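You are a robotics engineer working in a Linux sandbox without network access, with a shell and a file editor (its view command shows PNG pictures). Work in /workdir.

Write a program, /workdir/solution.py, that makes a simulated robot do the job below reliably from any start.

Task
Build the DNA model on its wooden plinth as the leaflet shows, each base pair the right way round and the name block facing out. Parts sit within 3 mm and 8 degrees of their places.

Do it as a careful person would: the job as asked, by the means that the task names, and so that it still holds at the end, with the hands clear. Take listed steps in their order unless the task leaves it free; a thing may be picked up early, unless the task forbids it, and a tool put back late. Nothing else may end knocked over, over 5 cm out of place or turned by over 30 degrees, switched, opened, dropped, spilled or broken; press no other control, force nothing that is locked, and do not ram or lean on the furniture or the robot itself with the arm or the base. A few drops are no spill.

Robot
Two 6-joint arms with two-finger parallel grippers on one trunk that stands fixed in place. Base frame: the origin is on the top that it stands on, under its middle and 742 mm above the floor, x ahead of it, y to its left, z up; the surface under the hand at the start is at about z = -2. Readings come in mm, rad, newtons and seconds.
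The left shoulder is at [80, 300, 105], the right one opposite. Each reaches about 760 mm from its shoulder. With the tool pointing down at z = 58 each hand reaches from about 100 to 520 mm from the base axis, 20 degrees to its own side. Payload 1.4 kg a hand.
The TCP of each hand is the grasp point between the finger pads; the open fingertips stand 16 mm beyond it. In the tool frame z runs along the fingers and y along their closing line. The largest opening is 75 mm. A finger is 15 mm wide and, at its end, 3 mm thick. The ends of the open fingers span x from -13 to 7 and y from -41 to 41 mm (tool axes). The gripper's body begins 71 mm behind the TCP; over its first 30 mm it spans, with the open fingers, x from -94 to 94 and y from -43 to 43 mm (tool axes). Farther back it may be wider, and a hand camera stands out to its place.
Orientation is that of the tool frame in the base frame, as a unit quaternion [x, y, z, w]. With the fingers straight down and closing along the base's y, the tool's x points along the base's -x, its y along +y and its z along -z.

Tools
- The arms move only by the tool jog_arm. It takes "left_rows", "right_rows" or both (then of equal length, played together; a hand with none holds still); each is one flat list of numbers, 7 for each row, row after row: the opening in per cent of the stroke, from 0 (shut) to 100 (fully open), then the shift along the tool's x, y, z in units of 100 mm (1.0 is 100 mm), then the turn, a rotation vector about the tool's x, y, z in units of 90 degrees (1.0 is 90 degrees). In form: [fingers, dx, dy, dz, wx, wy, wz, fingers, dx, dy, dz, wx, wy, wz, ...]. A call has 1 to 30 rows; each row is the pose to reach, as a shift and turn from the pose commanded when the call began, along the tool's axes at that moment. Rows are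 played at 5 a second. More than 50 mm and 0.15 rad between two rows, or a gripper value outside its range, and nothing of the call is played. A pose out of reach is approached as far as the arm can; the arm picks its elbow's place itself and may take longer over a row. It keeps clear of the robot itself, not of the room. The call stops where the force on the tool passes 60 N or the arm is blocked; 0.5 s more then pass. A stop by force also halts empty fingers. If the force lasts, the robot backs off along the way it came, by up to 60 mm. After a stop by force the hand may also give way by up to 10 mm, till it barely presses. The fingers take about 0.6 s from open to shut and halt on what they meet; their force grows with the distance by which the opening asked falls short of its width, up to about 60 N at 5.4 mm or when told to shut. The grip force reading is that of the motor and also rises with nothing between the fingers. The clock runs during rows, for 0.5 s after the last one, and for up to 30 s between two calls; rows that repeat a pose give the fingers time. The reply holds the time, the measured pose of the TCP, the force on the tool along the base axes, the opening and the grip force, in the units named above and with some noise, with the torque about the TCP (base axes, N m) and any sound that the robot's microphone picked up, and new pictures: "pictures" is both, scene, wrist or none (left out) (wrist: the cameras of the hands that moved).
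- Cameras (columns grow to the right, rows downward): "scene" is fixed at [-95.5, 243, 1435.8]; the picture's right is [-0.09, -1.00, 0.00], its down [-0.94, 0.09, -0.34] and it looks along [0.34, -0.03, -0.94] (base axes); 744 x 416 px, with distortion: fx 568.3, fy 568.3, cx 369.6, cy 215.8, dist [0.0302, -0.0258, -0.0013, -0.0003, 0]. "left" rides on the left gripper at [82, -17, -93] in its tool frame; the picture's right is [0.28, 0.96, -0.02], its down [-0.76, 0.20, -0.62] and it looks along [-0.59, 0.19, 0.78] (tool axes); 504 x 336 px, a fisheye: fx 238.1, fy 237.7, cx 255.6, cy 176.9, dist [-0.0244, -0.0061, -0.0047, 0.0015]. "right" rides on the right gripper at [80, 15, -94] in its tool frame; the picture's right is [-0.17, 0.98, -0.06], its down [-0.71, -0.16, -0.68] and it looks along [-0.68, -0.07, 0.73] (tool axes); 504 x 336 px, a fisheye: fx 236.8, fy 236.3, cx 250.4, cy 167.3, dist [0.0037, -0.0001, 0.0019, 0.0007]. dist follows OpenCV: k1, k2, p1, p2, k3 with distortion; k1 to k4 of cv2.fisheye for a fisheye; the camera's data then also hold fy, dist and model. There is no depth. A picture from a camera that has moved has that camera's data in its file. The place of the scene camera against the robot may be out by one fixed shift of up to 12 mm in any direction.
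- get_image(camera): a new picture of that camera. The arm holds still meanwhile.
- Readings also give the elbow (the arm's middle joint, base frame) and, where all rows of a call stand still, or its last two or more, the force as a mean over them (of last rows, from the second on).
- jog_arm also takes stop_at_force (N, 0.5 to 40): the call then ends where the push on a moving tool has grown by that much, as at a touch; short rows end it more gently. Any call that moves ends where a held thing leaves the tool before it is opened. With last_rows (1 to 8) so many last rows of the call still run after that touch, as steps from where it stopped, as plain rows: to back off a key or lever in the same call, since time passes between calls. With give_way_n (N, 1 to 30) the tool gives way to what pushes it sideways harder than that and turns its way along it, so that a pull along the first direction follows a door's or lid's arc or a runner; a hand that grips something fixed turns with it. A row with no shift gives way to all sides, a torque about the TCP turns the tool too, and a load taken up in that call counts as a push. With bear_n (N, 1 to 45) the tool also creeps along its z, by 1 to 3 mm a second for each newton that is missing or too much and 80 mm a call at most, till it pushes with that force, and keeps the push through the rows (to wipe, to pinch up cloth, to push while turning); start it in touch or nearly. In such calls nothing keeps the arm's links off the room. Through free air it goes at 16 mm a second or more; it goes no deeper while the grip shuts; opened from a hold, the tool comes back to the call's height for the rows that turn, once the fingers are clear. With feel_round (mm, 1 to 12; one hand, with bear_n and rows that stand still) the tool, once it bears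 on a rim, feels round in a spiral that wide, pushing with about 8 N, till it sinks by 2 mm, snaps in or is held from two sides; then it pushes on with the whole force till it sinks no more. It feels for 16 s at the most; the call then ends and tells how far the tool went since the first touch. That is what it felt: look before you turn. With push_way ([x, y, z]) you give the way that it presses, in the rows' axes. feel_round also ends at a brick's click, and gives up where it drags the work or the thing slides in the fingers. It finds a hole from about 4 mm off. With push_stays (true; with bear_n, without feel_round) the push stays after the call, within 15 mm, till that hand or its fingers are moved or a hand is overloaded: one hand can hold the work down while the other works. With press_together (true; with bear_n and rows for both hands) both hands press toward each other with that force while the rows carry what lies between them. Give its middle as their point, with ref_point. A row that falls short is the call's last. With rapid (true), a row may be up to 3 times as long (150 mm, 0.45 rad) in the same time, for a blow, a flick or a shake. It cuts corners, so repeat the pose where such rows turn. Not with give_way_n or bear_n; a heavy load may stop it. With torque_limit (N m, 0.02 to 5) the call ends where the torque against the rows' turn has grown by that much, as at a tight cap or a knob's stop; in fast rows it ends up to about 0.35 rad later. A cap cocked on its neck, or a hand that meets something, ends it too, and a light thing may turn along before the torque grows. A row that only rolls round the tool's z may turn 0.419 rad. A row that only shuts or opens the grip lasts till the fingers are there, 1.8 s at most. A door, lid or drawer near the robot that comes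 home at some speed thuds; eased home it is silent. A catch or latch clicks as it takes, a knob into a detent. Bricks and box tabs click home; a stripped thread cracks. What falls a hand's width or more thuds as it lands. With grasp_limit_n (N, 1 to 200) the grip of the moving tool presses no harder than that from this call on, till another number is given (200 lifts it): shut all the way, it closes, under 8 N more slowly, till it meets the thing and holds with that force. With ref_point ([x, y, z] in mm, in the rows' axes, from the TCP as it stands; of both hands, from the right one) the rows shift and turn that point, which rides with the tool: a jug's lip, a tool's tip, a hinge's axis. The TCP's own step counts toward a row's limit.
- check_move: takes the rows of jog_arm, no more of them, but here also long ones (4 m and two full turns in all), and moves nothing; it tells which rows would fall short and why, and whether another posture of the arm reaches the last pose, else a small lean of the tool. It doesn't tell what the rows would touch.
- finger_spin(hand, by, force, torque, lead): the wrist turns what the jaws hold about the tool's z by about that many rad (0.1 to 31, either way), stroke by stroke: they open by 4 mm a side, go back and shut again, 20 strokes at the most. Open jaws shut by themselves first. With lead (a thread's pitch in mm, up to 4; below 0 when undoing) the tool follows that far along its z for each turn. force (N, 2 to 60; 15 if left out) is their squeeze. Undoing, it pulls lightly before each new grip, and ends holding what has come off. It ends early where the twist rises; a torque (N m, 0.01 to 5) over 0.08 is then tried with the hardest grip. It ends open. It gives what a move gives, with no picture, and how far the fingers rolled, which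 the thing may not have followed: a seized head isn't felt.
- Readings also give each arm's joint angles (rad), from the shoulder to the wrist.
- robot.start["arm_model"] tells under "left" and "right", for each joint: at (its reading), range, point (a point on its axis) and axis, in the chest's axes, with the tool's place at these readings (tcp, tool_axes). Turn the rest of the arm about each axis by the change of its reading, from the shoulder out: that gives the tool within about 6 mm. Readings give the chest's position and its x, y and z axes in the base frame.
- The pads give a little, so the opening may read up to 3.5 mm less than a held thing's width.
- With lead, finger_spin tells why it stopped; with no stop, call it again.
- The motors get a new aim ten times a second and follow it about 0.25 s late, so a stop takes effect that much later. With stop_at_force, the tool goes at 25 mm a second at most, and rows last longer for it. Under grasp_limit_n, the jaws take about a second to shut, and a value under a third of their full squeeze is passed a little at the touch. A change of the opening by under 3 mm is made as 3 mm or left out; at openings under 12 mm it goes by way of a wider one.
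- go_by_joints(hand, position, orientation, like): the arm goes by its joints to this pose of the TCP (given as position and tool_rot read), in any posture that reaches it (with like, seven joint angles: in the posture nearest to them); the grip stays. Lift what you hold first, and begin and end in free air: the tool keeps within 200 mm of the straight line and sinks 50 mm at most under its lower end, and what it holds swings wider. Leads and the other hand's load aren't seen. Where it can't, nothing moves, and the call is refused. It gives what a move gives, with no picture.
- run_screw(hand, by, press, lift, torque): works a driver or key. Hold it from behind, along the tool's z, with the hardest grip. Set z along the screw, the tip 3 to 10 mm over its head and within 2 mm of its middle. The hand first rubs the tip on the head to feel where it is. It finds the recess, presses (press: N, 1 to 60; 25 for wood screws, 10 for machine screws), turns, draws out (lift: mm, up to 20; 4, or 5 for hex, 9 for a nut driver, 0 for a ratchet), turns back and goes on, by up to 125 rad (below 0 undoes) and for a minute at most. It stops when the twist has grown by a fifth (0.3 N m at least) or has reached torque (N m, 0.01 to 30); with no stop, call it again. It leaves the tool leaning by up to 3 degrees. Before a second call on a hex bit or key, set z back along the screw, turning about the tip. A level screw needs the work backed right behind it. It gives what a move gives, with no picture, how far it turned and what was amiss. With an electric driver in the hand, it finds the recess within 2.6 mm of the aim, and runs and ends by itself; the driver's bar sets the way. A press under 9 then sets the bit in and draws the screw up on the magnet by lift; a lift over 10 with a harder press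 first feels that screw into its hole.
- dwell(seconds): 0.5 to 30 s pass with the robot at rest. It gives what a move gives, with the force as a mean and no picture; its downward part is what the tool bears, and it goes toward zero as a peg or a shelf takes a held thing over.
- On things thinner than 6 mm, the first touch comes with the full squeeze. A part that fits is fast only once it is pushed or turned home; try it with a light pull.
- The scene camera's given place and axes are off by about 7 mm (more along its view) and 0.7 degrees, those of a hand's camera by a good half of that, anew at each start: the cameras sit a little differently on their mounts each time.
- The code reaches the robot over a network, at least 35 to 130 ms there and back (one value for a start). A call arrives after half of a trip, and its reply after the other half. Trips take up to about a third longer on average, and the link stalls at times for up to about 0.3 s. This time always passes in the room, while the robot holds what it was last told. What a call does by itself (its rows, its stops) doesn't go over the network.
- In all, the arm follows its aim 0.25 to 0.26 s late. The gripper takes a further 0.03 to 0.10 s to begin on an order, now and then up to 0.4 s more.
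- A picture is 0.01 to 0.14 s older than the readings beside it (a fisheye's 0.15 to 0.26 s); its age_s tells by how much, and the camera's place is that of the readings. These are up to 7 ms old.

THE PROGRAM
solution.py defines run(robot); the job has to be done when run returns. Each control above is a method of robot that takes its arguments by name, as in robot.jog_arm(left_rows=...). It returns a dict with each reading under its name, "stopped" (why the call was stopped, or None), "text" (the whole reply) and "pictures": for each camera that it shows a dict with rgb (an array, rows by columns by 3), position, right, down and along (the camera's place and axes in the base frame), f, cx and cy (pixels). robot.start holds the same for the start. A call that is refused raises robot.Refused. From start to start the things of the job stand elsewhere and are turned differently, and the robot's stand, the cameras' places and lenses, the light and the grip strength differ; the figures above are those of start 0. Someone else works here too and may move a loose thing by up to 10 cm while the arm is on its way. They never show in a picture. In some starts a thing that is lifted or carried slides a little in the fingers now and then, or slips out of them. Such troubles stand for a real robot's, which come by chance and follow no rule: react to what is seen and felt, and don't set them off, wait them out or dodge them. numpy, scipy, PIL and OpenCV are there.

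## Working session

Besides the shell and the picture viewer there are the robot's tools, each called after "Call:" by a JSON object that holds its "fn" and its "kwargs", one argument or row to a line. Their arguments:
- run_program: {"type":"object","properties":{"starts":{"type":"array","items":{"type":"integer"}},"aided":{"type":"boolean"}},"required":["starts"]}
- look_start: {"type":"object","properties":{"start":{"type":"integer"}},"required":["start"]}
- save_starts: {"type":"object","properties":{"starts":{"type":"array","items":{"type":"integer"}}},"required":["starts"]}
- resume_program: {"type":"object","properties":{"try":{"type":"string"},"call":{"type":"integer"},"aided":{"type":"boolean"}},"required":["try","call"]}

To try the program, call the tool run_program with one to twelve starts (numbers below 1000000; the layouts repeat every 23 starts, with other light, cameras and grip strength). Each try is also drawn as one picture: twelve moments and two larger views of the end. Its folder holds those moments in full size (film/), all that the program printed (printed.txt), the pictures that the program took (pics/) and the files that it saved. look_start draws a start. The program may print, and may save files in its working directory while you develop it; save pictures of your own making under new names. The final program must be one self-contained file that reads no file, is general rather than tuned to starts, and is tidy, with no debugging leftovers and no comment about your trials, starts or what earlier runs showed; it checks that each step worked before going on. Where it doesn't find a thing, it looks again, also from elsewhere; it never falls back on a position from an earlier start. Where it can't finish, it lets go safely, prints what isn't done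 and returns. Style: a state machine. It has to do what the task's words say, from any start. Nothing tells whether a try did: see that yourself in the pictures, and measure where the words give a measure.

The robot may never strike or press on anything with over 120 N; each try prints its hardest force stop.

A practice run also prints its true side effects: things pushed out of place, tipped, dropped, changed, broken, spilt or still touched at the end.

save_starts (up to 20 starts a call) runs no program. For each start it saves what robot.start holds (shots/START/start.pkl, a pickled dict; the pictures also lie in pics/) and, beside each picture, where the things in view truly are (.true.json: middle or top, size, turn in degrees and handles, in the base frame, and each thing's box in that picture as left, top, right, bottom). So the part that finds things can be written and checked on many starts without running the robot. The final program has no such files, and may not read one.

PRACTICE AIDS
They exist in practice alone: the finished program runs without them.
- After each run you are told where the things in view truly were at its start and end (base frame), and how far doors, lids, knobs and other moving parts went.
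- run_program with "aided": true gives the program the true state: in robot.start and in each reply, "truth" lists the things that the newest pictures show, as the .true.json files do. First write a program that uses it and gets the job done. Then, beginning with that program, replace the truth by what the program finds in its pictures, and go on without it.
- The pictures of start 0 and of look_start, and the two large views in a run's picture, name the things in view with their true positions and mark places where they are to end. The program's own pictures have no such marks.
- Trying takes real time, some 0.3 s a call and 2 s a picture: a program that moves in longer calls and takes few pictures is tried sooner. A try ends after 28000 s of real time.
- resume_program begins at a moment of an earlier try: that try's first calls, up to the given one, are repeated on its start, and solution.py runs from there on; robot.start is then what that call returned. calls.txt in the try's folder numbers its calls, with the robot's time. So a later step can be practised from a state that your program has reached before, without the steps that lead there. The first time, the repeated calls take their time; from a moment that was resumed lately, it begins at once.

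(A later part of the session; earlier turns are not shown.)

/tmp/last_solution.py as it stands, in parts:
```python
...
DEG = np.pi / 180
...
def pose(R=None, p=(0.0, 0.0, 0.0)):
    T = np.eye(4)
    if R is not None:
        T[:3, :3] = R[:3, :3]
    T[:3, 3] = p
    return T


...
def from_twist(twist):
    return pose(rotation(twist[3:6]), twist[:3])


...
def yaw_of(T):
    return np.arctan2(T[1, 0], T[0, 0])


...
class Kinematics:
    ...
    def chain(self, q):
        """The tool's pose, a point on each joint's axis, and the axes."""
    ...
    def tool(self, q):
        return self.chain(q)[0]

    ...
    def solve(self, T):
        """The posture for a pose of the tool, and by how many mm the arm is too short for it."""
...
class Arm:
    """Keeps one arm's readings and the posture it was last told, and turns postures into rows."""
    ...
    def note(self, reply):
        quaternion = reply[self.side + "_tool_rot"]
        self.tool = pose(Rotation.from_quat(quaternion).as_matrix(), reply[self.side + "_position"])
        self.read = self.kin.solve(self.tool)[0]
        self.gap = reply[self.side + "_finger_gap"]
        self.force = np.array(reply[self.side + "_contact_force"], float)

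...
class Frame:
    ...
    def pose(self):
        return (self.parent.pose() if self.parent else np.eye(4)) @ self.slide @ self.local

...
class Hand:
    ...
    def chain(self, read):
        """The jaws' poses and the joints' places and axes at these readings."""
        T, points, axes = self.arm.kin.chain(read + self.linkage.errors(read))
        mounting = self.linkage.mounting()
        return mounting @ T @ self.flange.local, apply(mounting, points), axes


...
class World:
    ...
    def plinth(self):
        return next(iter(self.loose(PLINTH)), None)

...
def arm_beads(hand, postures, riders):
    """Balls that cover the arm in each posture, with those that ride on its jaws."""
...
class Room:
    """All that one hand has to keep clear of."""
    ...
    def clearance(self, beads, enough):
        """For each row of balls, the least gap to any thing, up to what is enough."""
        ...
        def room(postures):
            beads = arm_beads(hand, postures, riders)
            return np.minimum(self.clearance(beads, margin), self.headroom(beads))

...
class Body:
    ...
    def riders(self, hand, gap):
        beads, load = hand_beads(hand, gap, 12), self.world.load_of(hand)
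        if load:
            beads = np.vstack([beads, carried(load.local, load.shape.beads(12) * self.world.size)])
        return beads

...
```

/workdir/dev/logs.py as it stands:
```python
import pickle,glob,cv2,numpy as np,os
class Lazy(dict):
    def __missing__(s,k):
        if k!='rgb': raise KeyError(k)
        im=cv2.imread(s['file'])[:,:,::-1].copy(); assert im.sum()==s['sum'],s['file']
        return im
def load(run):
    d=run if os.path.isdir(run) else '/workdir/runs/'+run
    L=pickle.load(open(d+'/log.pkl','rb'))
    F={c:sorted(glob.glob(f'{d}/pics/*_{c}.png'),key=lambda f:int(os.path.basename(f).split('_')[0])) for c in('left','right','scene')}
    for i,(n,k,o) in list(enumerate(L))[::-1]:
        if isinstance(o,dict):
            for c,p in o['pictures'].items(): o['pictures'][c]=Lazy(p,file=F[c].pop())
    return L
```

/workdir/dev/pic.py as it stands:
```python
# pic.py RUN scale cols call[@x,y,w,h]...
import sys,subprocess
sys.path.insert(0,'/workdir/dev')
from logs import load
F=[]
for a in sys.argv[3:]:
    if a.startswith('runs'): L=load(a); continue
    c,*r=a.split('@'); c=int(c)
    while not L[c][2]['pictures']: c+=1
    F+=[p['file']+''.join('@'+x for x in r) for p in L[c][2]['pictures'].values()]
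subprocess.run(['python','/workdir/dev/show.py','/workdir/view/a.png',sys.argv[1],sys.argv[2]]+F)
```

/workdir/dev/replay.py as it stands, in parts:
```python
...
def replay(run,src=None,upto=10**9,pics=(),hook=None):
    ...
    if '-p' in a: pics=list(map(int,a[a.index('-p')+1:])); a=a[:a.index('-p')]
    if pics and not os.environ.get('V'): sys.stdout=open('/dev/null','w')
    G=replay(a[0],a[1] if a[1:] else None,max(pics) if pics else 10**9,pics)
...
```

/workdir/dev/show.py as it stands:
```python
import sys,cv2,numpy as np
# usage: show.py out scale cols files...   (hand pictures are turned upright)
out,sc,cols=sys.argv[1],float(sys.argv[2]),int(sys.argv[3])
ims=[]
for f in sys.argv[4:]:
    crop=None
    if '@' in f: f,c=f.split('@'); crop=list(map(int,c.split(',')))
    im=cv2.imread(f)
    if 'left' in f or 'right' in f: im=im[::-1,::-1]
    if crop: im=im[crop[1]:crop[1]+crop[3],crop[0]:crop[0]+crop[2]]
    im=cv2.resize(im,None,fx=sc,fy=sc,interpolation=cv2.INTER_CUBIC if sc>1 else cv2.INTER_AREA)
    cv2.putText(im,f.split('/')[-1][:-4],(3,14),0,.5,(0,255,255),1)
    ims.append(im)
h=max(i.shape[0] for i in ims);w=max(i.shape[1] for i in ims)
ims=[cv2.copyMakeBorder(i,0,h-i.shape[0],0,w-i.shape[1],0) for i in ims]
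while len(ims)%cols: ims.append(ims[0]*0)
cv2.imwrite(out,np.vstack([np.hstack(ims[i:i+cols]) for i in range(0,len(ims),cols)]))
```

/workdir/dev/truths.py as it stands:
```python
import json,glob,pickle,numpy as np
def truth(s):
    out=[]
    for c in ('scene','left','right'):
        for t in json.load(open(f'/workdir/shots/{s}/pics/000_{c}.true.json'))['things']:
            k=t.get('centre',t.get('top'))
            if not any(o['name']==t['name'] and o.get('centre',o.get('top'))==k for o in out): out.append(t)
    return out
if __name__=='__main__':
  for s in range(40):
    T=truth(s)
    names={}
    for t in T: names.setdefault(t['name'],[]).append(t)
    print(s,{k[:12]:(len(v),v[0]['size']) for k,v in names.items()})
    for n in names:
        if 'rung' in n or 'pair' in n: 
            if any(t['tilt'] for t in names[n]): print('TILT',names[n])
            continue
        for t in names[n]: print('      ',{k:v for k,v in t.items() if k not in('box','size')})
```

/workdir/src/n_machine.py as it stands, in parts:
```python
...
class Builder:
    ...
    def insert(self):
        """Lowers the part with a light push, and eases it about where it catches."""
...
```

View /workdir/view/a.png

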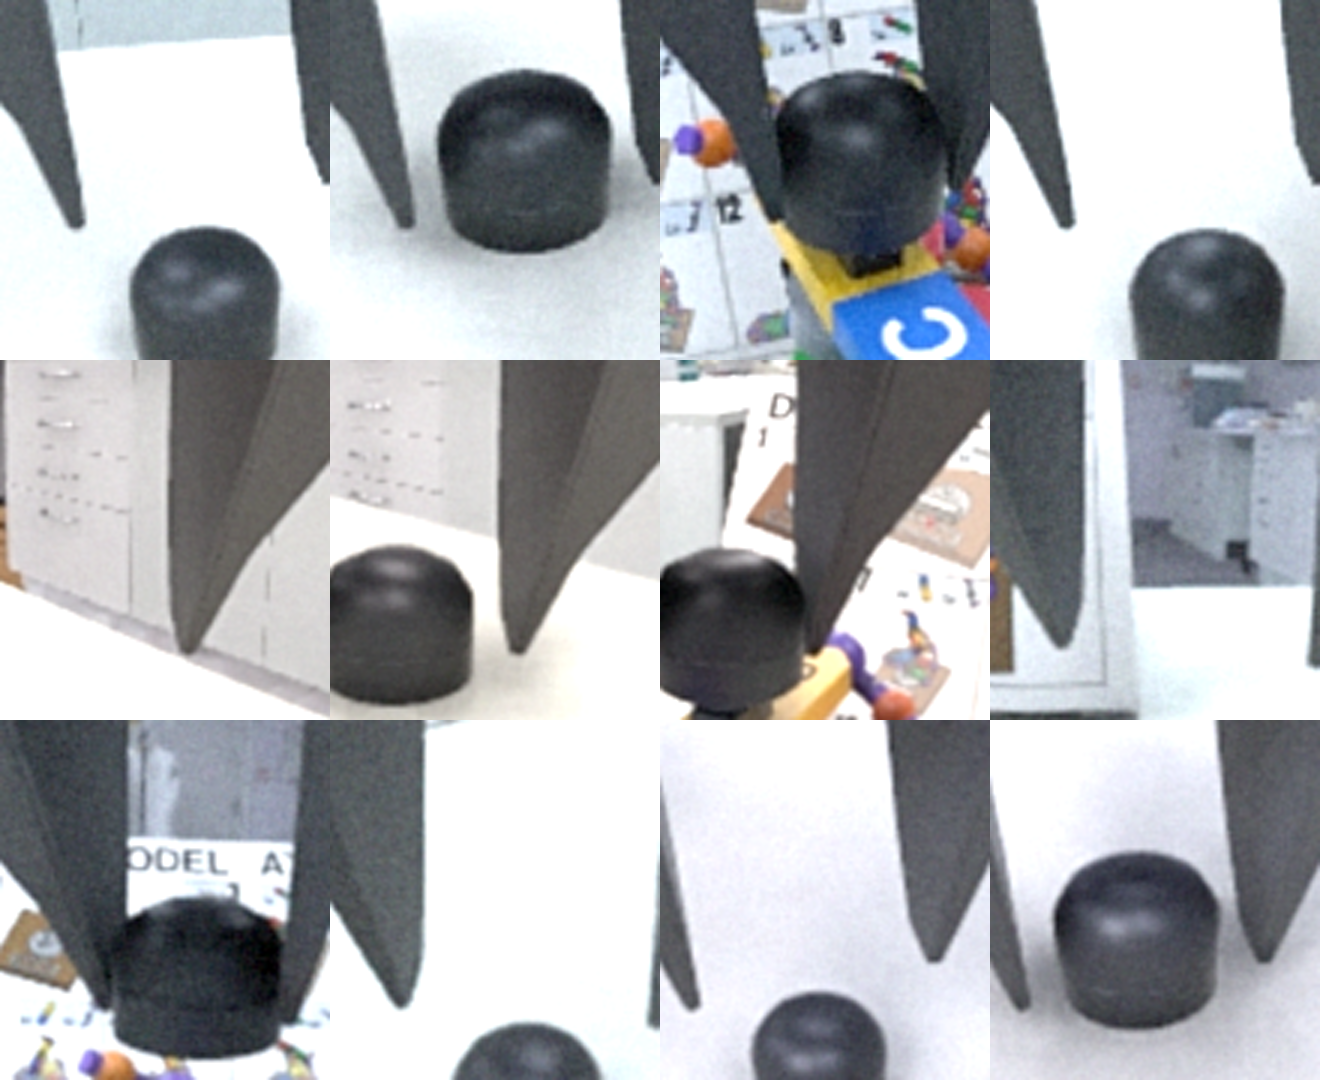

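```bash
cd /workdir && awk '/MOVE right cap/{f=1} f' runs/012_start3/trace.txt | sed -n 18,26p | cut -c1-130;  awk '/MOVE right cap/{f=1} f' runs/012_start4/trace.txt | grep -B4 -A1 REFUSED | cut -c1-130; python dev/pic.py 0.7 4 runs/012_start3 307 309 310 311 runs/012_start4 331 332 334 335
```

```text
  [293] insert -0.33 [-3.19  0.49  5.6 ] [0.26 1.6  0.02] F [1.1 0.3 4.1] q 0.96/47 0.27/87!
  [295] insert -1.20 [-3.11  0.19  5.24] [ 0.65  1.63 -0.03] F [2.1 0.5 3.7] q 0.90/49 0.26/89!
  [297] insert -1.29 [-3.47  0.29  5.01] [0.7  1.73 0.02] F [-1.5 -0.3  1.3] q 0.90/51 0.20/94!
  [299] align [-0.07 -0.86 12.13] [-0.01  0.18 -0.01] F [0.2 0.2 1. ] q 0.86/49 0.27/101!
  [301] insert -1.34 [-3.    0.55  5.07] [-0.05  1.82  0.02] F [ 1.1 -0.2  4.4] q 0.86/49 0.27/101!
  [303] insert -1.06 [-4.65  1.02  5.51] [ 0.06  1.99 -0.02] F [ 0.2 -0.2  5.3] q 0.90/48 0.28/99!
  [305] insert -1.09 [-3.16  0.4   4.94] [0.02 1.97 0.02] F [-1.2 -0.2  1.3] q 0.92/48 0.29/100!
Setback: cap does not go home
Setback: the cap does not sit in the fingers as it did
  [324] insert -0.73 [ 0.78 -1.1   5.71] [-0.25 -1.59  0.01] F [-0.1  1.6  2.9] q 0.77/43 0.84/75
  [326] insert -0.99 [ 0.15 -0.41  5.68] [-0.06 -1.7   0.02] F [-1.   0.9  3.5] q 0.77/35 0.82/76
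  [328] insert -0.91 [-0.22 -0.5   6.1 ] [-0.25 -1.87 -0.03] F [0.2 0.9 4.2] q 0.81/37 0.78/76
Setback: cap does not go home
REFUSED jog_arm row 7 steps farther than a row can; nothing moved
Setback: row 7 steps farther than a row can; nothing movedTraceback (most recent call last):
  File "/workdir/dev/pic.py", line 9, in <module>
    while not L[c][2]['pictures']: c+=1
              ~~~~~~~^^^^^^^^^^^^
TypeError: string indices must be integers, not 'str'
```

View /workdir/view/a.png

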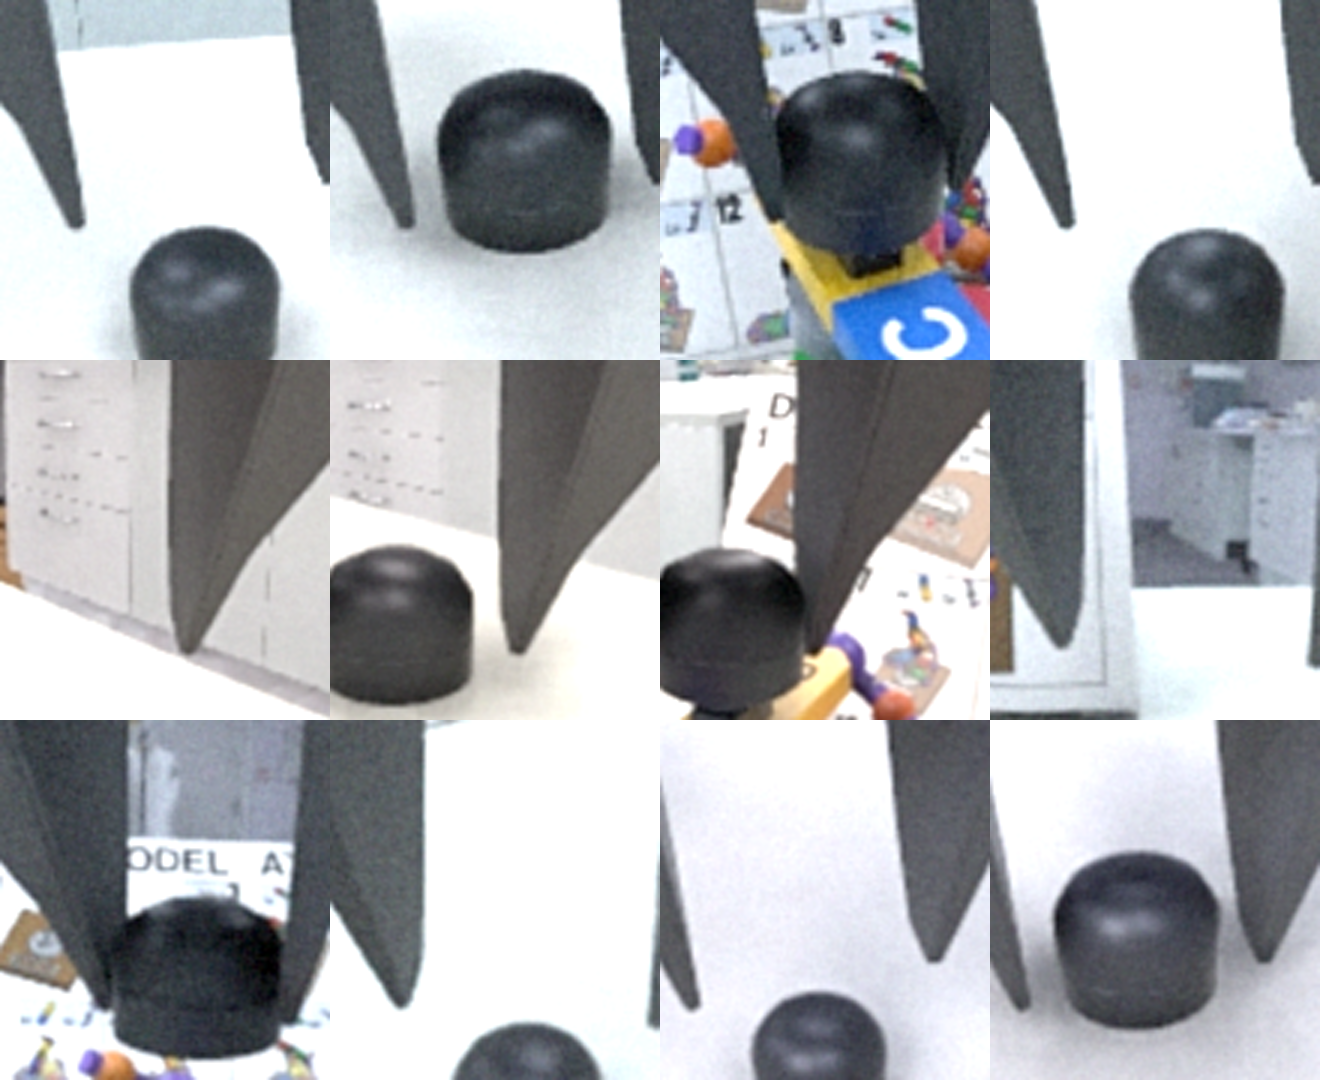

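```bash
cd /workdir && sed -i "s/while not L\[c\]\[2\]\['pictures'\]/while isinstance(L[c][2],str) or not L[c][2]['pictures']/" dev/pic.py && python dev/pic.py 0.62 4 runs/012_start3 307 310 313 316 319 322 325 327 && python - <<'E'
import sys; sys.path.insert(0,'dev')
from logs import load
import numpy as np
np.set_printoptions(precision=2,suppress=True,linewidth=200)
for r,a,b in(('012_start3',305,330),('012_start4',329,336)):
  L=load(r)
  for i in range(a,b):
    n,k,o=L[i]
    if isinstance(o,str): print(np.reshape(k['right_rows'],(-1,7))[4:8]); continue
    print(i,len(k.get('right_rows',[]))//7,np.round(o['right_position']),np.array(o['right_joint angles'])[[0,1,3,4,5,6]],o['right_finger_gap'])
E
```

```text
305 2 [ 360. -186.  231.] [ 0.33 -0.04  1.48  1.21  1.5  -0.06] 27.8
306 7 [ 357. -187.  238.] [ 0.33 -0.    1.39  1.29  1.5  -0.06] 27.8
307 3 [ 356. -187.  248.] [ 0.34  0.01  1.33  1.33  1.5  -0.06] 27.8
308 15 [295. -27.  60.] [0.93 0.26 1.79 0.97 1.97 1.47] 27.8
309 3 [294. -28.  63.] [0.93 0.25 1.77 0.99 1.97 1.47] 27.8
310 3 [295. -25.  60.] [0.93 0.26 1.78 0.97 1.97 1.47] 27.8
311 3 [293. -27.  62.] [0.93 0.26 1.77 0.99 1.97 1.47] 27.8
312 3 [294. -25.  60.] [0.93 0.26 1.78 0.97 1.97 1.47] 27.8
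313 3 [293. -26.  63.] [0.93 0.26 1.77 0.99 1.97 1.47] 27.8
314 3 [294. -25.  60.] [0.93 0.26 1.78 0.97 1.97 1.47] 27.8
315 3 [293. -27.  63.] [0.93 0.26 1.77 1.   1.97 1.47] 27.8
316 3 [294. -26.  59.] [0.93 0.26 1.78 0.97 1.97 1.47] 27.8
317 3 [293. -27.  63.] [0.93 0.26 1.77 0.99 1.97 1.47] 27.8
318 3 [294. -24.  60.] [0.94 0.26 1.79 0.96 1.97 1.48] 27.8
319 3 [293. -27.  63.] [0.94 0.26 1.77 0.99 1.97 1.48] 27.8
320 3 [294. -24.  59.] [0.94 0.26 1.79 0.96 1.97 1.48] 27.8
321 3 [292. -27.  63.] [0.94 0.26 1.77 0.99 1.97 1.48] 27.8
322 3 [294. -23.  60.] [0.94 0.26 1.79 0.95 1.97 1.48] 27.8
323 3 [292. -27.  64.] [0.94 0.26 1.77 1.   1.97 1.48] 27.8
324 3 [294. -23.  60.] [0.94 0.26 1.79 0.96 1.97 1.48] 27.8
325 10 [311. -12.  53.] [0.95 0.25 1.85 0.8  2.04 1.48] 27.8
326 3 [291. -27.  12.] [0.95 0.31 1.92 0.79 1.99 1.48] 40.7
327 5 [288. -33.  33.] [0.94 0.29 1.85 0.92 1.98 1.48] 41.1
328 3 [288. -33.  33.] [0.94 0.29 1.85 0.92 1.98 1.48] 41.1
329 6 [288. -33.  65.] [0.94 0.27 1.75 1.05 1.98 1.48] 41.1
329 7 [ 339. -141.  228.] [ 0.52  0.19  1.18  1.5   1.54 -0.11] 27.5
330 3 [ 338. -141.  238.] [ 0.52  0.17  1.16  1.5   1.54 -0.1 ] 27.5
331 19 [ 402. -262.   48.] [ 0.11  0.32  1.74  1.18  1.33 -2.02] 27.5
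[[ 0.    0.07  0.01  0.22 -0.   -0.01  0.  ]
 [ 0.    0.08  0.    0.26 -0.   -0.01  0.  ]
 [ 0.    0.11 -0.02  0.3  -0.1  -0.06  0.03]
 [ 0.    0.12 -0.02  0.35 -0.1  -0.06  0.03]]
333 3 [ 401. -263.   54.] [ 0.11  0.32  1.71  1.21  1.34 -2.02] 27.5
334 30 [ 446. -296.   98.] [0.01 0.18 1.75 0.79 1.72 0.67] 27.5
335 11 [ 408. -276.   85.] [0.07 0.15 1.81 1.02 1.84 1.62] 27.5
```

View /workdir/view/a.png

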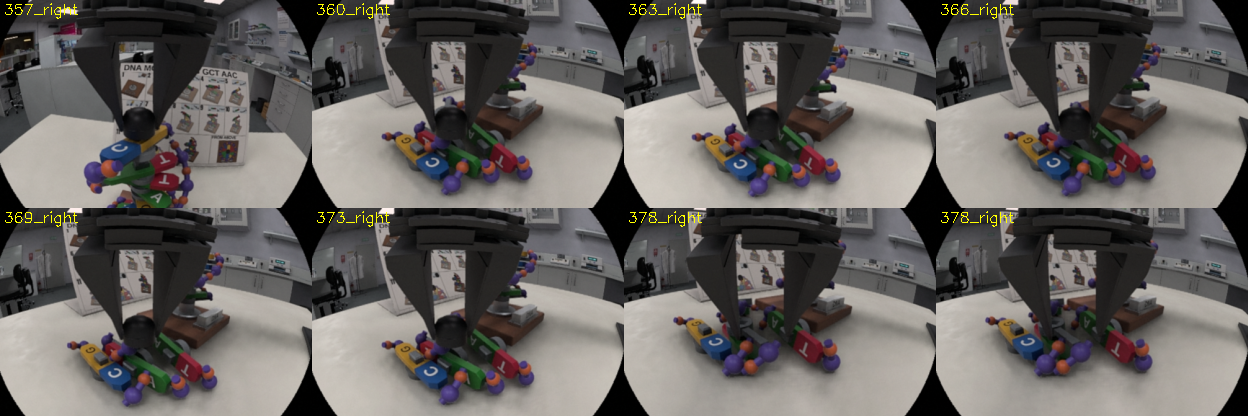

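```bash
cd /workdir && cat > /tmp/t.py <<'E'
import sys; sys.path.insert(0,'/workdir/dev')
from replay import *
so=sys.stdout; sys.stdout=open('/dev/null','w')
S={}
def hook(G,R,lk):
    if R.i==307: S['aim']=lk.hand.arm.aim.copy()
G=replay('012_start3',upto=307,hook=hook); sys.stdout=so
globals().update({k:v for k,v in G.items() if not k.startswith('__')})
h=W.hands[1]; L=REC.L; rows=np.reshape(L[308][1]['right_rows'],(-1,7)); T0=h.arm.kin.tool(S['aim'])
rid=BUILDER.body.riders(h,28); room=Room(W,h)
print(W.plinth.pose()[:3,3],[(p.kind.name,p.pose()[:3,3].round(),round(yaw_of(p.pose())/DEG)) for p in W.parts if p.pose()[2,3]>150])
for r in rows:
    q=h.arm.kin.solve(T0@from_twist(np.r_[r[1:4]*100,r[4:]*90*DEG]))[0]
    b=arm_beads(h,q,rid); c=room.clearance(b[:,None],60); k=c.argmin(); k2=c[:41].argmin()
    print(h.chain(q)[0][:3,3].round(),q,k,c[k].round(),b[k].round(),k2,c[k2].round())
E
time python /tmp/t.py
```

```text
[ 353.41 -191.42   -7.88] [('rung', array([ 355., -191.,  181.]), 169), ('rung', array([ 354., -192.,  163.]), 126), ('G-C pair', array([ 356., -190.,  191.]), -12), ('cap', array([ 355., -191.,  222.]), -156), ('A-T pair', array([ 353., -192.,  155.]), 92), ('A-T pair', array([ 354., -191.,  173.]), 125)]
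[ 351. -184.  243.] [ 0.36  0.02  1.09  1.57 -0.05 -0.  ] 121 16.0 [ 363. -193.  222.    0.] 0 60.0
[ 348. -167.  240.] [ 0.43  0.02  1.1   1.55 -0.01  0.1 ] 129 14.0 [ 352. -180.  219.    0.] 0 60.0
[ 342. -143.  235.] [0.52 0.04 1.1  1.54 0.06 0.26] 129 26.0 [ 344. -156.  214.    0.] 0 60.0
[ 336. -126.  224.] [0.59 0.04 1.15 1.51 0.12 0.41] 129 25.0 [ 338. -139.  203.    0.] 0 60.0
[ 333. -116.  207.] [0.63 0.03 1.22 1.46 0.17 0.53] 129 17.0 [ 334. -130.  185.    0.] 0 60.0
[ 330. -107.  189.] [0.67 0.04 1.29 1.42 0.22 0.67] 121 16.0 [ 338. -121.  168.    0.] 16 57.0
[326. -98. 172.] [0.71 0.05 1.34 1.39 0.26 0.8 ] 99 20.0 [ 335. -116.  160.    0.] 16 47.0
[322. -89. 155.] [0.75 0.07 1.38 1.37 0.3  0.93] 93 29.0 [ 336. -107.  164.    0.] 20 44.0
[318. -80. 138.] [0.79 0.1  1.42 1.35 0.33 1.07] 83 25.0 [ 335. -114.  174.    0.] 20 40.0
[313. -70. 118.] [0.82 0.13 1.46 1.33 0.36 1.19] 77 26.0 [ 330. -118.  185.    0.] 24 32.0
[308. -59.  95.] [0.86 0.17 1.5  1.28 0.37 1.28] 28 24.0 [ 325. -105.  198.   19.] 28 24.0
[302. -48.  71.] [0.9  0.22 1.54 1.23 0.38 1.38] 28 27.0 [317. -95. 174.  19.] 28 27.0
[298. -41.  55.] [0.92 0.25 1.56 1.21 0.38 1.44] 28 35.0 [311. -88. 158.  19.] 28 35.0
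[296. -38.  47.] [0.93 0.27 1.57 1.19 0.39 1.47] 28 40.0 [308. -85. 150.  19.] 28 40.0
[296. -38.  47.] [0.93 0.27 1.57 1.19 0.39 1.47] 28 40.0 [308. -85. 150.  19.] 28 40.0
real	1m52.693s
user	1m52.274s
sys	0m0.813s
```

```bash
cd /workdir && cat > dev/joints.py <<'E'
exec(open('/workdir/dev/lib.py').read())
def series(run,side):
    L=pickle.load(open('/workdir/runs/'+run+'/log.pkl','rb'))
    class R: start=L[0][2]
    a=Arm(R,side); out=[]
    for i,(n,k,o) in enumerate(L):
        if isinstance(o,str) or o.get('stopped'): break
        if n=='go_by_joints' and k['hand']==side:
            T=pose(Rotation.from_quat(k['orientation']).as_matrix(),k['position']); a.note(o)
        elif side+'_rows' in k:
            rows=np.reshape(k[side+'_rows'],(-1,7)); Ts=np.array([T]+[T@from_twist(np.r_[r[1:4]*100,r[4:]*90*DEG]) for r in rows]); T=Ts[-1]
            r0=a.read; f0=a.force; a.note(o); out.append(dict(i=i,aims=a.kin.solve(Ts)[0],r0=r0,r1=a.read,f0=f0,f1=a.force,gap=a.gap,op=rows[-1,0]))
    return out
if __name__=='__main__':
  im=np.full((4*260,6*260,3),255,np.uint8)
  for row,(run,side) in enumerate((('012_start3','right'),('012_start4','right'),('012_start6','left'),('012_start10','right'))):
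    S=series(run,side)
    for j in range(6):
        c=np.array([j*260+20,row*260+220]); cv2.line(im,c,c+(200,-200),(200,200,200)); cv2.line(im,c,c+(220,0),(0,0,0))
        for t in range(0,25,5): cv2.line(im,c+(t*10,0),c+(t*10,5),(0,0,0))
        lag=0
        for s in S:
            d=np.diff(s['aims'][:,j]); tot=d.sum(); h=lag/Arm.STICKING[j]
            for x in d: lag=np.clip(lag+x,-Arm.STICKING[j],Arm.STICKING[j])
            if abs(tot)<.022 and abs(d).sum()<abs(tot)+.001 and abs(tot)>1e-4 and abs(s['f1'][2])<2 and abs(s['f0'][2])<2:
                y=(s['r1']-s['r0'])[j]*np.sign(tot)
                cv2.circle(im,c+(int(abs(tot)*1e4),-int(y*1e4)),2,(255,0,0) if h*tot>0 else (0,0,255),-1)
  cv2.imwrite('/workdir/view/a.png',im)
E
python dev/joints.py && echo ok
```

```text
ok
```

View /workdir/view/a.png

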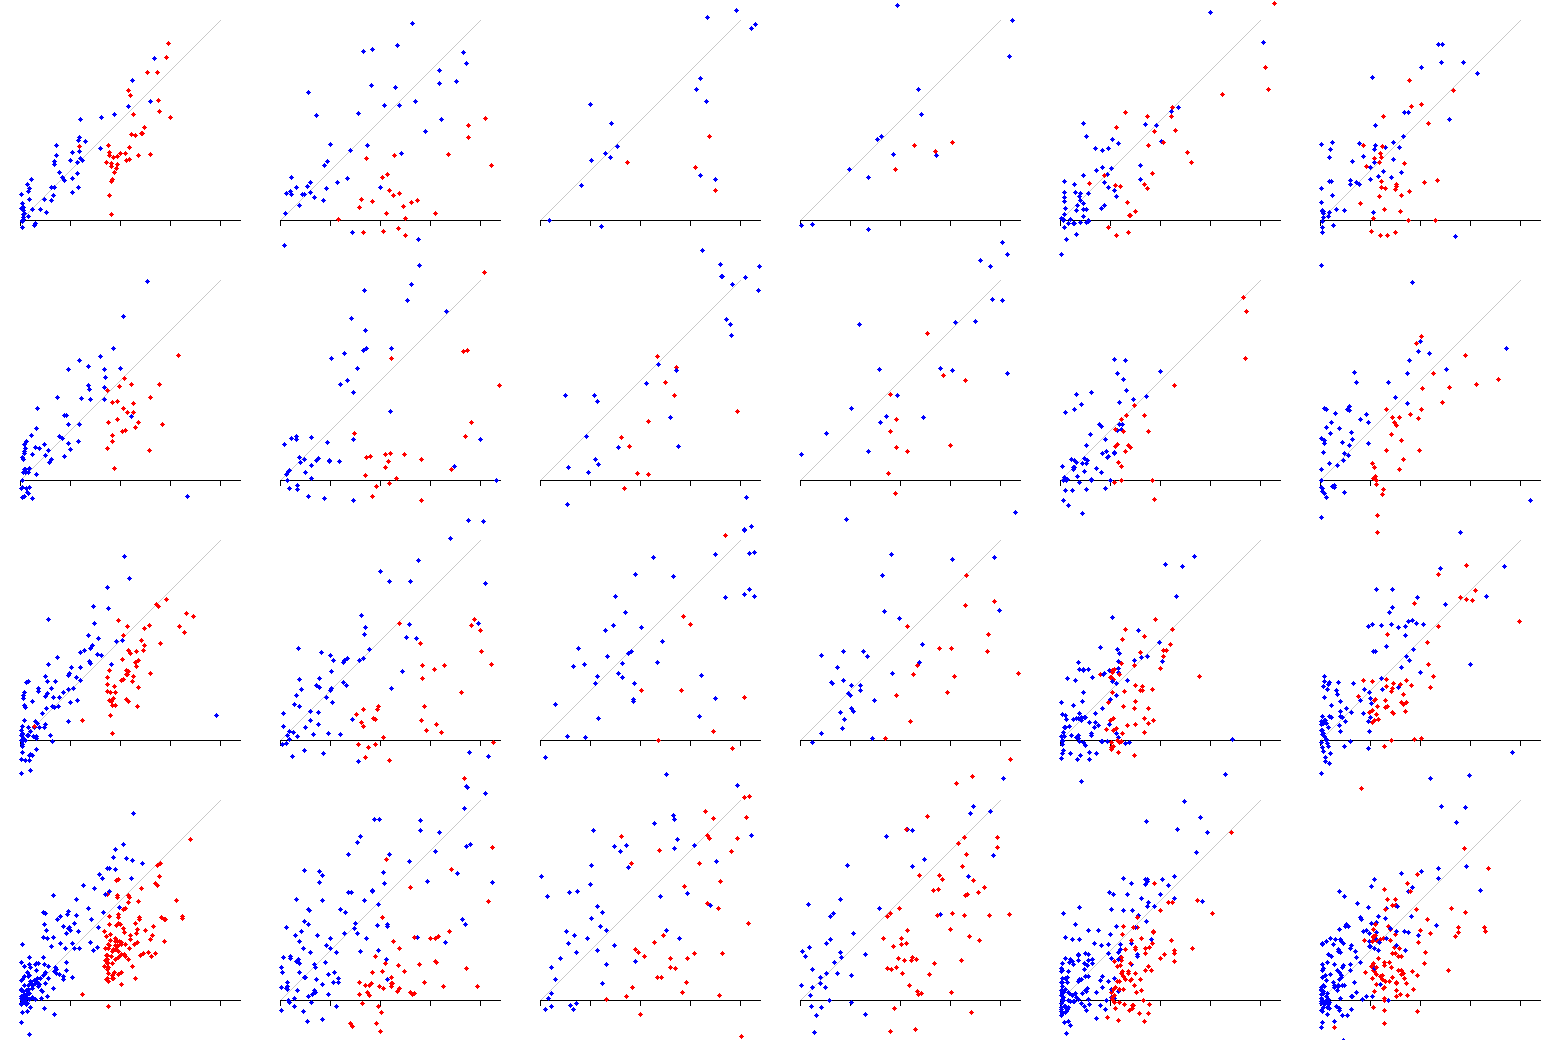

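```bash
cd /workdir && cat > /tmp/t.py <<'E'
import sys; sys.path.insert(0,'/workdir/dev')
from joints import *
def playop(S,j,w):
    lag=0;o=[]
    for s in S:
        for x in np.diff(s['aims'][:,j]): lag=np.clip(lag+x,-w,w)
        o.append(lag/w)
    return np.array(o)
SS=[series(*a) for a in (('012_start3','right'),('012_start4','right'),('012_start6','left'),('012_start10','right'))]
for j in range(6):
  for S in SS:
    e=np.array([s['aims'][-1,j]-s['r1'][j] for s in S])*1e3
    free=np.array([abs(s['f1'][2])<2 and abs(s['f0'][2])<2 and np.abs(s['aims'][-1]-s['aims'][0]).max()<.3 for s in S])
    v=np.array([(np.diff(s['aims'][:,j])[::-1]*.6**np.arange(len(s['aims'])-1)).sum() for s in S])*100
    best=None
    for w in (1,2,3,4,6,8):
        h=playop(S,j,w*1e-3); X=np.c_[np.roll(e,1),np.roll(e,2),h,np.roll(h,1),np.roll(h,2),v,np.roll(v,1),np.ones(len(e))][free]
        c=np.linalg.lstsq(X,e[free],rcond=None)[0]; r=(e[free]-X@c).std()
        if not best or r<best[0]: best=(r,w,c,h)
    h=playop(S,j,Arm.STICKING[j]); cur=(e-np.roll(e,1)-700*Arm.STICKING[j]*(h-np.roll(h,1)))[free].std()
    h=best[3]; X=np.c_[h,np.ones(len(e))][free]; c2=np.linalg.lstsq(X,e[free],rcond=None)[0]
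    print(j,f'now {cur:.2f} fit {best[0]:.2f} w {best[1]}',best[2],'abs',c2,f'{(e[free]-X@c2).std():.2f}')
E
python /tmp/t.py
```

```text
0 now 1.93 fit 1.38 w 4 [ 0.33  0.2   1.17 -0.4  -0.54  2.02  0.03 -0.56] abs [ 1.65 -1.28] 1.71
0 now 2.38 fit 1.86 w 6 [ 0.47  0.1   2.49 -1.98  0.13  0.42  0.02 -0.15] abs [ 2.36 -0.6 ] 2.26
0 now 2.47 fit 1.79 w 2 [ 0.44  0.12  1.7  -1.   -0.25  1.27 -0.26 -0.01] abs [1.73 0.08] 2.25
0 now 2.48 fit 1.98 w 3 [ 0.52  0.07  2.01 -1.33 -0.11  0.97 -0.19  0.31] abs [2.46 0.68] 2.48
1 now 4.99 fit 3.34 w 6 [ 0.3   0.07  5.1  -1.7  -0.55  0.42  0.07 -1.45] abs [ 5.62 -1.76] 3.60
1 now 5.36 fit 3.63 w 6 [ 0.42  0.04  3.94 -2.25 -0.29  1.56  0.22 -0.53] abs [ 4.99 -0.29] 4.35
1 now 5.38 fit 4.03 w 6 [ 0.53  0.08  3.56 -2.44 -0.33  2.18 -0.11  0.28] abs [5.   0.78] 5.15
1 now 5.90 fit 4.49 w 1 [ 0.47  0.11  3.96 -1.52 -1.4   1.12 -0.36 -0.34] abs [ 4.95 -0.77] 5.41
2 now 7.34 fit 4.94 w 1 [ 0.32  0.09  4.15 -1.59  0.13  1.07  0.12  0.3 ] abs [ 5.72 -0.36] 5.69
2 now 6.33 fit 4.74 w 4 [ 0.36  0.07  3.07 -0.78 -0.39  0.99  0.   -0.  ] abs [ 4.63 -0.81] 5.52
2 now 8.07 fit 5.90 w 8 [ 0.37  0.18  4.43  0.91 -1.09  0.86 -0.26 -3.38] abs [ 6.49 -5.23] 7.13
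2 now 8.99 fit 7.52 w 3 [ 0.43  0.15  2.91 -0.44 -1.07  0.84 -0.62  0.19] abs [3.73 0.87] 8.72
3 now 5.74 fit 4.43 w 6 [ 0.47  0.04  3.52 -0.36 -0.4   0.76 -0.44  0.76] abs [5.1  1.97] 5.40
3 now 5.48 fit 3.99 w 8 [ 0.35 -0.04  4.05 -1.04  0.86  0.67 -0.06 -0.87] abs [ 5.39 -0.81] 4.43
3 now 6.02 fit 4.32 w 8 [ 0.2   0.07  4.33 -0.   -0.4   0.09 -0.05  2.99] abs [4.72 3.71] 4.54
3 now 6.46 fit 5.15 w 1 [ 0.29  0.12  2.7  -1.43 -0.66  0.58  0.31 -0.75] abs [ 3.56 -0.83] 5.63
4 now 2.44 fit 2.09 w 8 [ 0.55  0.15  3.02 -1.99 -0.59  1.39  0.06 -0.15] abs [ 2.58 -0.66] 3.07
4 now 2.59 fit 2.01 w 4 [ 0.33  0.06  2.14 -0.69 -0.36  2.32  0.78 -0.3 ] abs [ 2.71 -0.41] 2.28
4 now 2.88 fit 2.27 w 6 [ 0.37  0.04  2.06 -1.46  0.32  2.71  0.56 -0.3 ] abs [ 2.46 -0.54] 2.60
4 now 2.77 fit 2.15 w 6 [ 0.44  0.14  3.42 -2.05 -0.71  0.77 -0.01  0.55] abs [3.26 1.44] 2.87
5 now 2.96 fit 2.13 w 6 [ 0.28  0.04  2.44 -0.58 -0.16  0.95 -0.03 -0.97] abs [ 2.88 -1.48] 2.28
5 now 3.34 fit 2.48 w 2 [ 0.43 -0.01  0.91 -1.23  0.18  3.54  0.11 -0.32] abs [ 1.4  -0.83] 3.06
5 now 3.05 fit 2.19 w 6 [ 0.34  0.09  1.38 -0.37 -0.43  2.45  0.02  0.43] abs [2.14 0.78] 2.53
5 now 3.36 fit 2.59 w 8 [ 0.45  0.03  2.63 -1.77 -0.58  1.64 -0.12 -0.41] abs [ 2.57 -0.64] 3.27
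```

```bash
cd /workdir && cat > /tmp/t.py <<'E'
import sys; sys.path.insert(0,'/workdir/dev')
from joints import *
np.set_printoptions(precision=0)
S=series('012_start10','right')
for s in S:
    if 314<=s['i']<=325 or 36<s['i']<54: print(s['i'],len(s['aims'])-1,'d',(s['aims'][-1]-s['aims'][0])[:4]*1e3,'e',(s['aims'][-1]-s['r1'])[:4]*1e3,s['f1'])
L=pickle.load(open('/workdir/runs/012_start10/log.pkl','rb'))
print([L[i][2]['left_position'] for i in (7,8,9,10,12,20,100)])
E
python /tmp/t.py; for s in 3 4 6 10; do awk '/MOVE/{if(m)print m,a,b,c; m=$5" "$NF; a=b=c=0} /approach/{a++} /align/{b++} /insert/{c++} /MOVE.*cap/{exit}' runs/012_start$s/trace.txt | awk '{printf "%s:%s/%s/%s ",substr($1,1,1),$3,$4,$5}'; echo; done
```

```text
37 5 d [ -1. -23. -98. 116.] e [ 0. -9. -4.  4.] [ 0. -0. -1.]
38 7 d [-301.  306. -238.    8.] e [ 0.  6.  1. -6.] [-1. -0. -1.]
39 9 d [  -1.   35.   98. -127.] e [-1.  6.  4. -6.] [-1.  0. -1.]
40 3 d [0. 0. 0. 0.] e [-0.  6.  4. -6.] [-0.  0.  0.]
41 5 d [ -0. -38. -95. 129.] e [-2. -7. -6.  3.] [-0.  0. -1.]
42 18 d [ 387. -256.  150.  155.] e [ 3. -1. -8.  6.] [ 2. -0. -0.]
43 4 d [ 11.   8.  46. -47.] e [ 2.  6. -1.  3.] [ 0. -0.  0.]
44 2 d [-10.   2.  10.  -7.] e [-3.  3.  5. -5.] [0. 1. 0.]
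45 6 d [ -2.   1.  24. -29.] e [-0. 11.  4. -4.] [-0. -0.  4.]
46 3 d [  0.   2.  13. -16.] e [ -0.  13.  17. -19.] [1. 2. 8.]
47 12 d [ 8. -8. -6. 16.] e [ 4. -3.  0.  8.] [ 0. -1. -0.]
48 4 d [  0.  10.  27. -40.] e [  3.  -1.  17. -14.] [1. 2. 1.]
49 4 d [  0.   4.  15. -19.] e [  1.  -1.  16. -14.] [0. 0. 0.]
50 3 d [0. 0. 0. 0.] e [  3.   0.  16. -12.] [1. 0. 0.]
51 5 d [ -9. -21. -99. 116.] e [-1. -6. -6.  4.] [-0. -0. -1.]
52 9 d [ 686. -258.  463. -185.] e [ 2. -6. 10. -9.] [1. 1. 0.]
53 9 d [  10.   47.  105. -149.] e [ 3.  4.  5. -6.] [-0.  0.  1.]
314 5 d [  -9.   58. -191.  140.] e [-2. -1.  5.  0.] [-1. -1. -2.]
315 20 d [-1399.   -10.   781.  -775.] e [-5.  5. -5. -4.] [0. 0. 0.]
316 8 d [  -9.   54.   81. -135.] e [-0.  9.  3. -8.] [0. 0. 1.]
317 4 d [14.  2.  6. -3.] e [ 0.  3.  2. -1.] [-1.  0.  1.]
318 4 d [-11. -10. -10.  17.] e [-0. -6. -4.  1.] [ 1. -0.  0.]
319 3 d [0. 0. 0. 0.] e [ 1. -5. -1. -1.] [-0. -0. -0.]
320 5 d [ 10. -47. -86. 132.] e [  2.  -5. -10.   7.] [-1.  0. -1.]
321 23 d [1413.  -15. -779.  765.] e [ 3. -2.  5. -1.] [-2. -1. -3.]
322 5 d [ 6. 27. 27.  1.] e [-0.  4. -0.  0.] [ 0. -0.  0.]
323 2 d [-13.   2.  -8. -12.] e [ -6.  -6.   8. -10.] [1. 1. 1.]
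324 2 d [ -2. -13.  19.  -1.] e [-6. -8.  2. -2.] [ 2. -0.  2.]
325 6 d [-0.  5. 10. -2.] e [-3. -6. 16. -5.] [1. 0. 3.]
[[169.8, 430.0, 158.8], [169.8, 430.0, 158.8], [169.8, 430.0, 158.8], [169.8, 430.0, 158.8], [169.8, 430.0, 158.8], [169.8, 430.0, 158.8], [169.8, 430.1, 158.8]]
n:4/0/0 n:4/2/1 n:2/1/1 r:2/2/1 A:2/1/3 r:2/1/1 A:2/1/3 r:2/2/1 G:2/1/3 r:2/1/1 G:2/1/3 r:4/1/1 G:2/1/3 r:2/1/1 A:3/1/3 r:2/1/1 A:2/2/3 r:2/2/1 A:3/2/3 r:2/0/0 r:2/1/1 G:2/2/2 
n:4/2/1 r:3/2/1 A:2/2/3 r:3/2/1 A:3/1/3 r:4/2/1 G:2/4/3 r:3/2/1 G:2/2/2 r:3/1/1 G:2/2/3 r:4/2/1 A:2/0/0 A:3/4/3 r:2/4/1 A:2/1/3 r:2/1/1 A:2/2/4 r:3/2/2 G:2/0/0 G:3/4/3 
n:4/0/0 n:2/0/0 n:3/2/1 r:2/1/1 A:2/2/3 r:2/1/1 A:2/1/3 r:2/2/1 G:3/1/3 r:2/2/1 G:2/2/3 r:2/2/1 G:2/0/0 G:3/2/3 r:2/3/1 A:2/2/3 r:3/1/1 A:2/2/3 r:2/1/1 A:4/0/0 A:3/3/3 r:4/4/1 G:2/3/3 
n:4/4/1 r:2/4/2 A:2/2/3 r:2/1/1 G:2/0/0 A:2/2/3 r:3/1/1 G:4/3/2 r:4/1/1 G:4/4/3 r:4/0/0 r:3/4/1 G:2/1/3 r:4/0/0 r:4/4/1 A:2/3/3 r:3/2/3 A:2/0/0 A:3/4/2 r:4/3/1 A:4/1/2 r:3/4/2 G:4/4/3 
```

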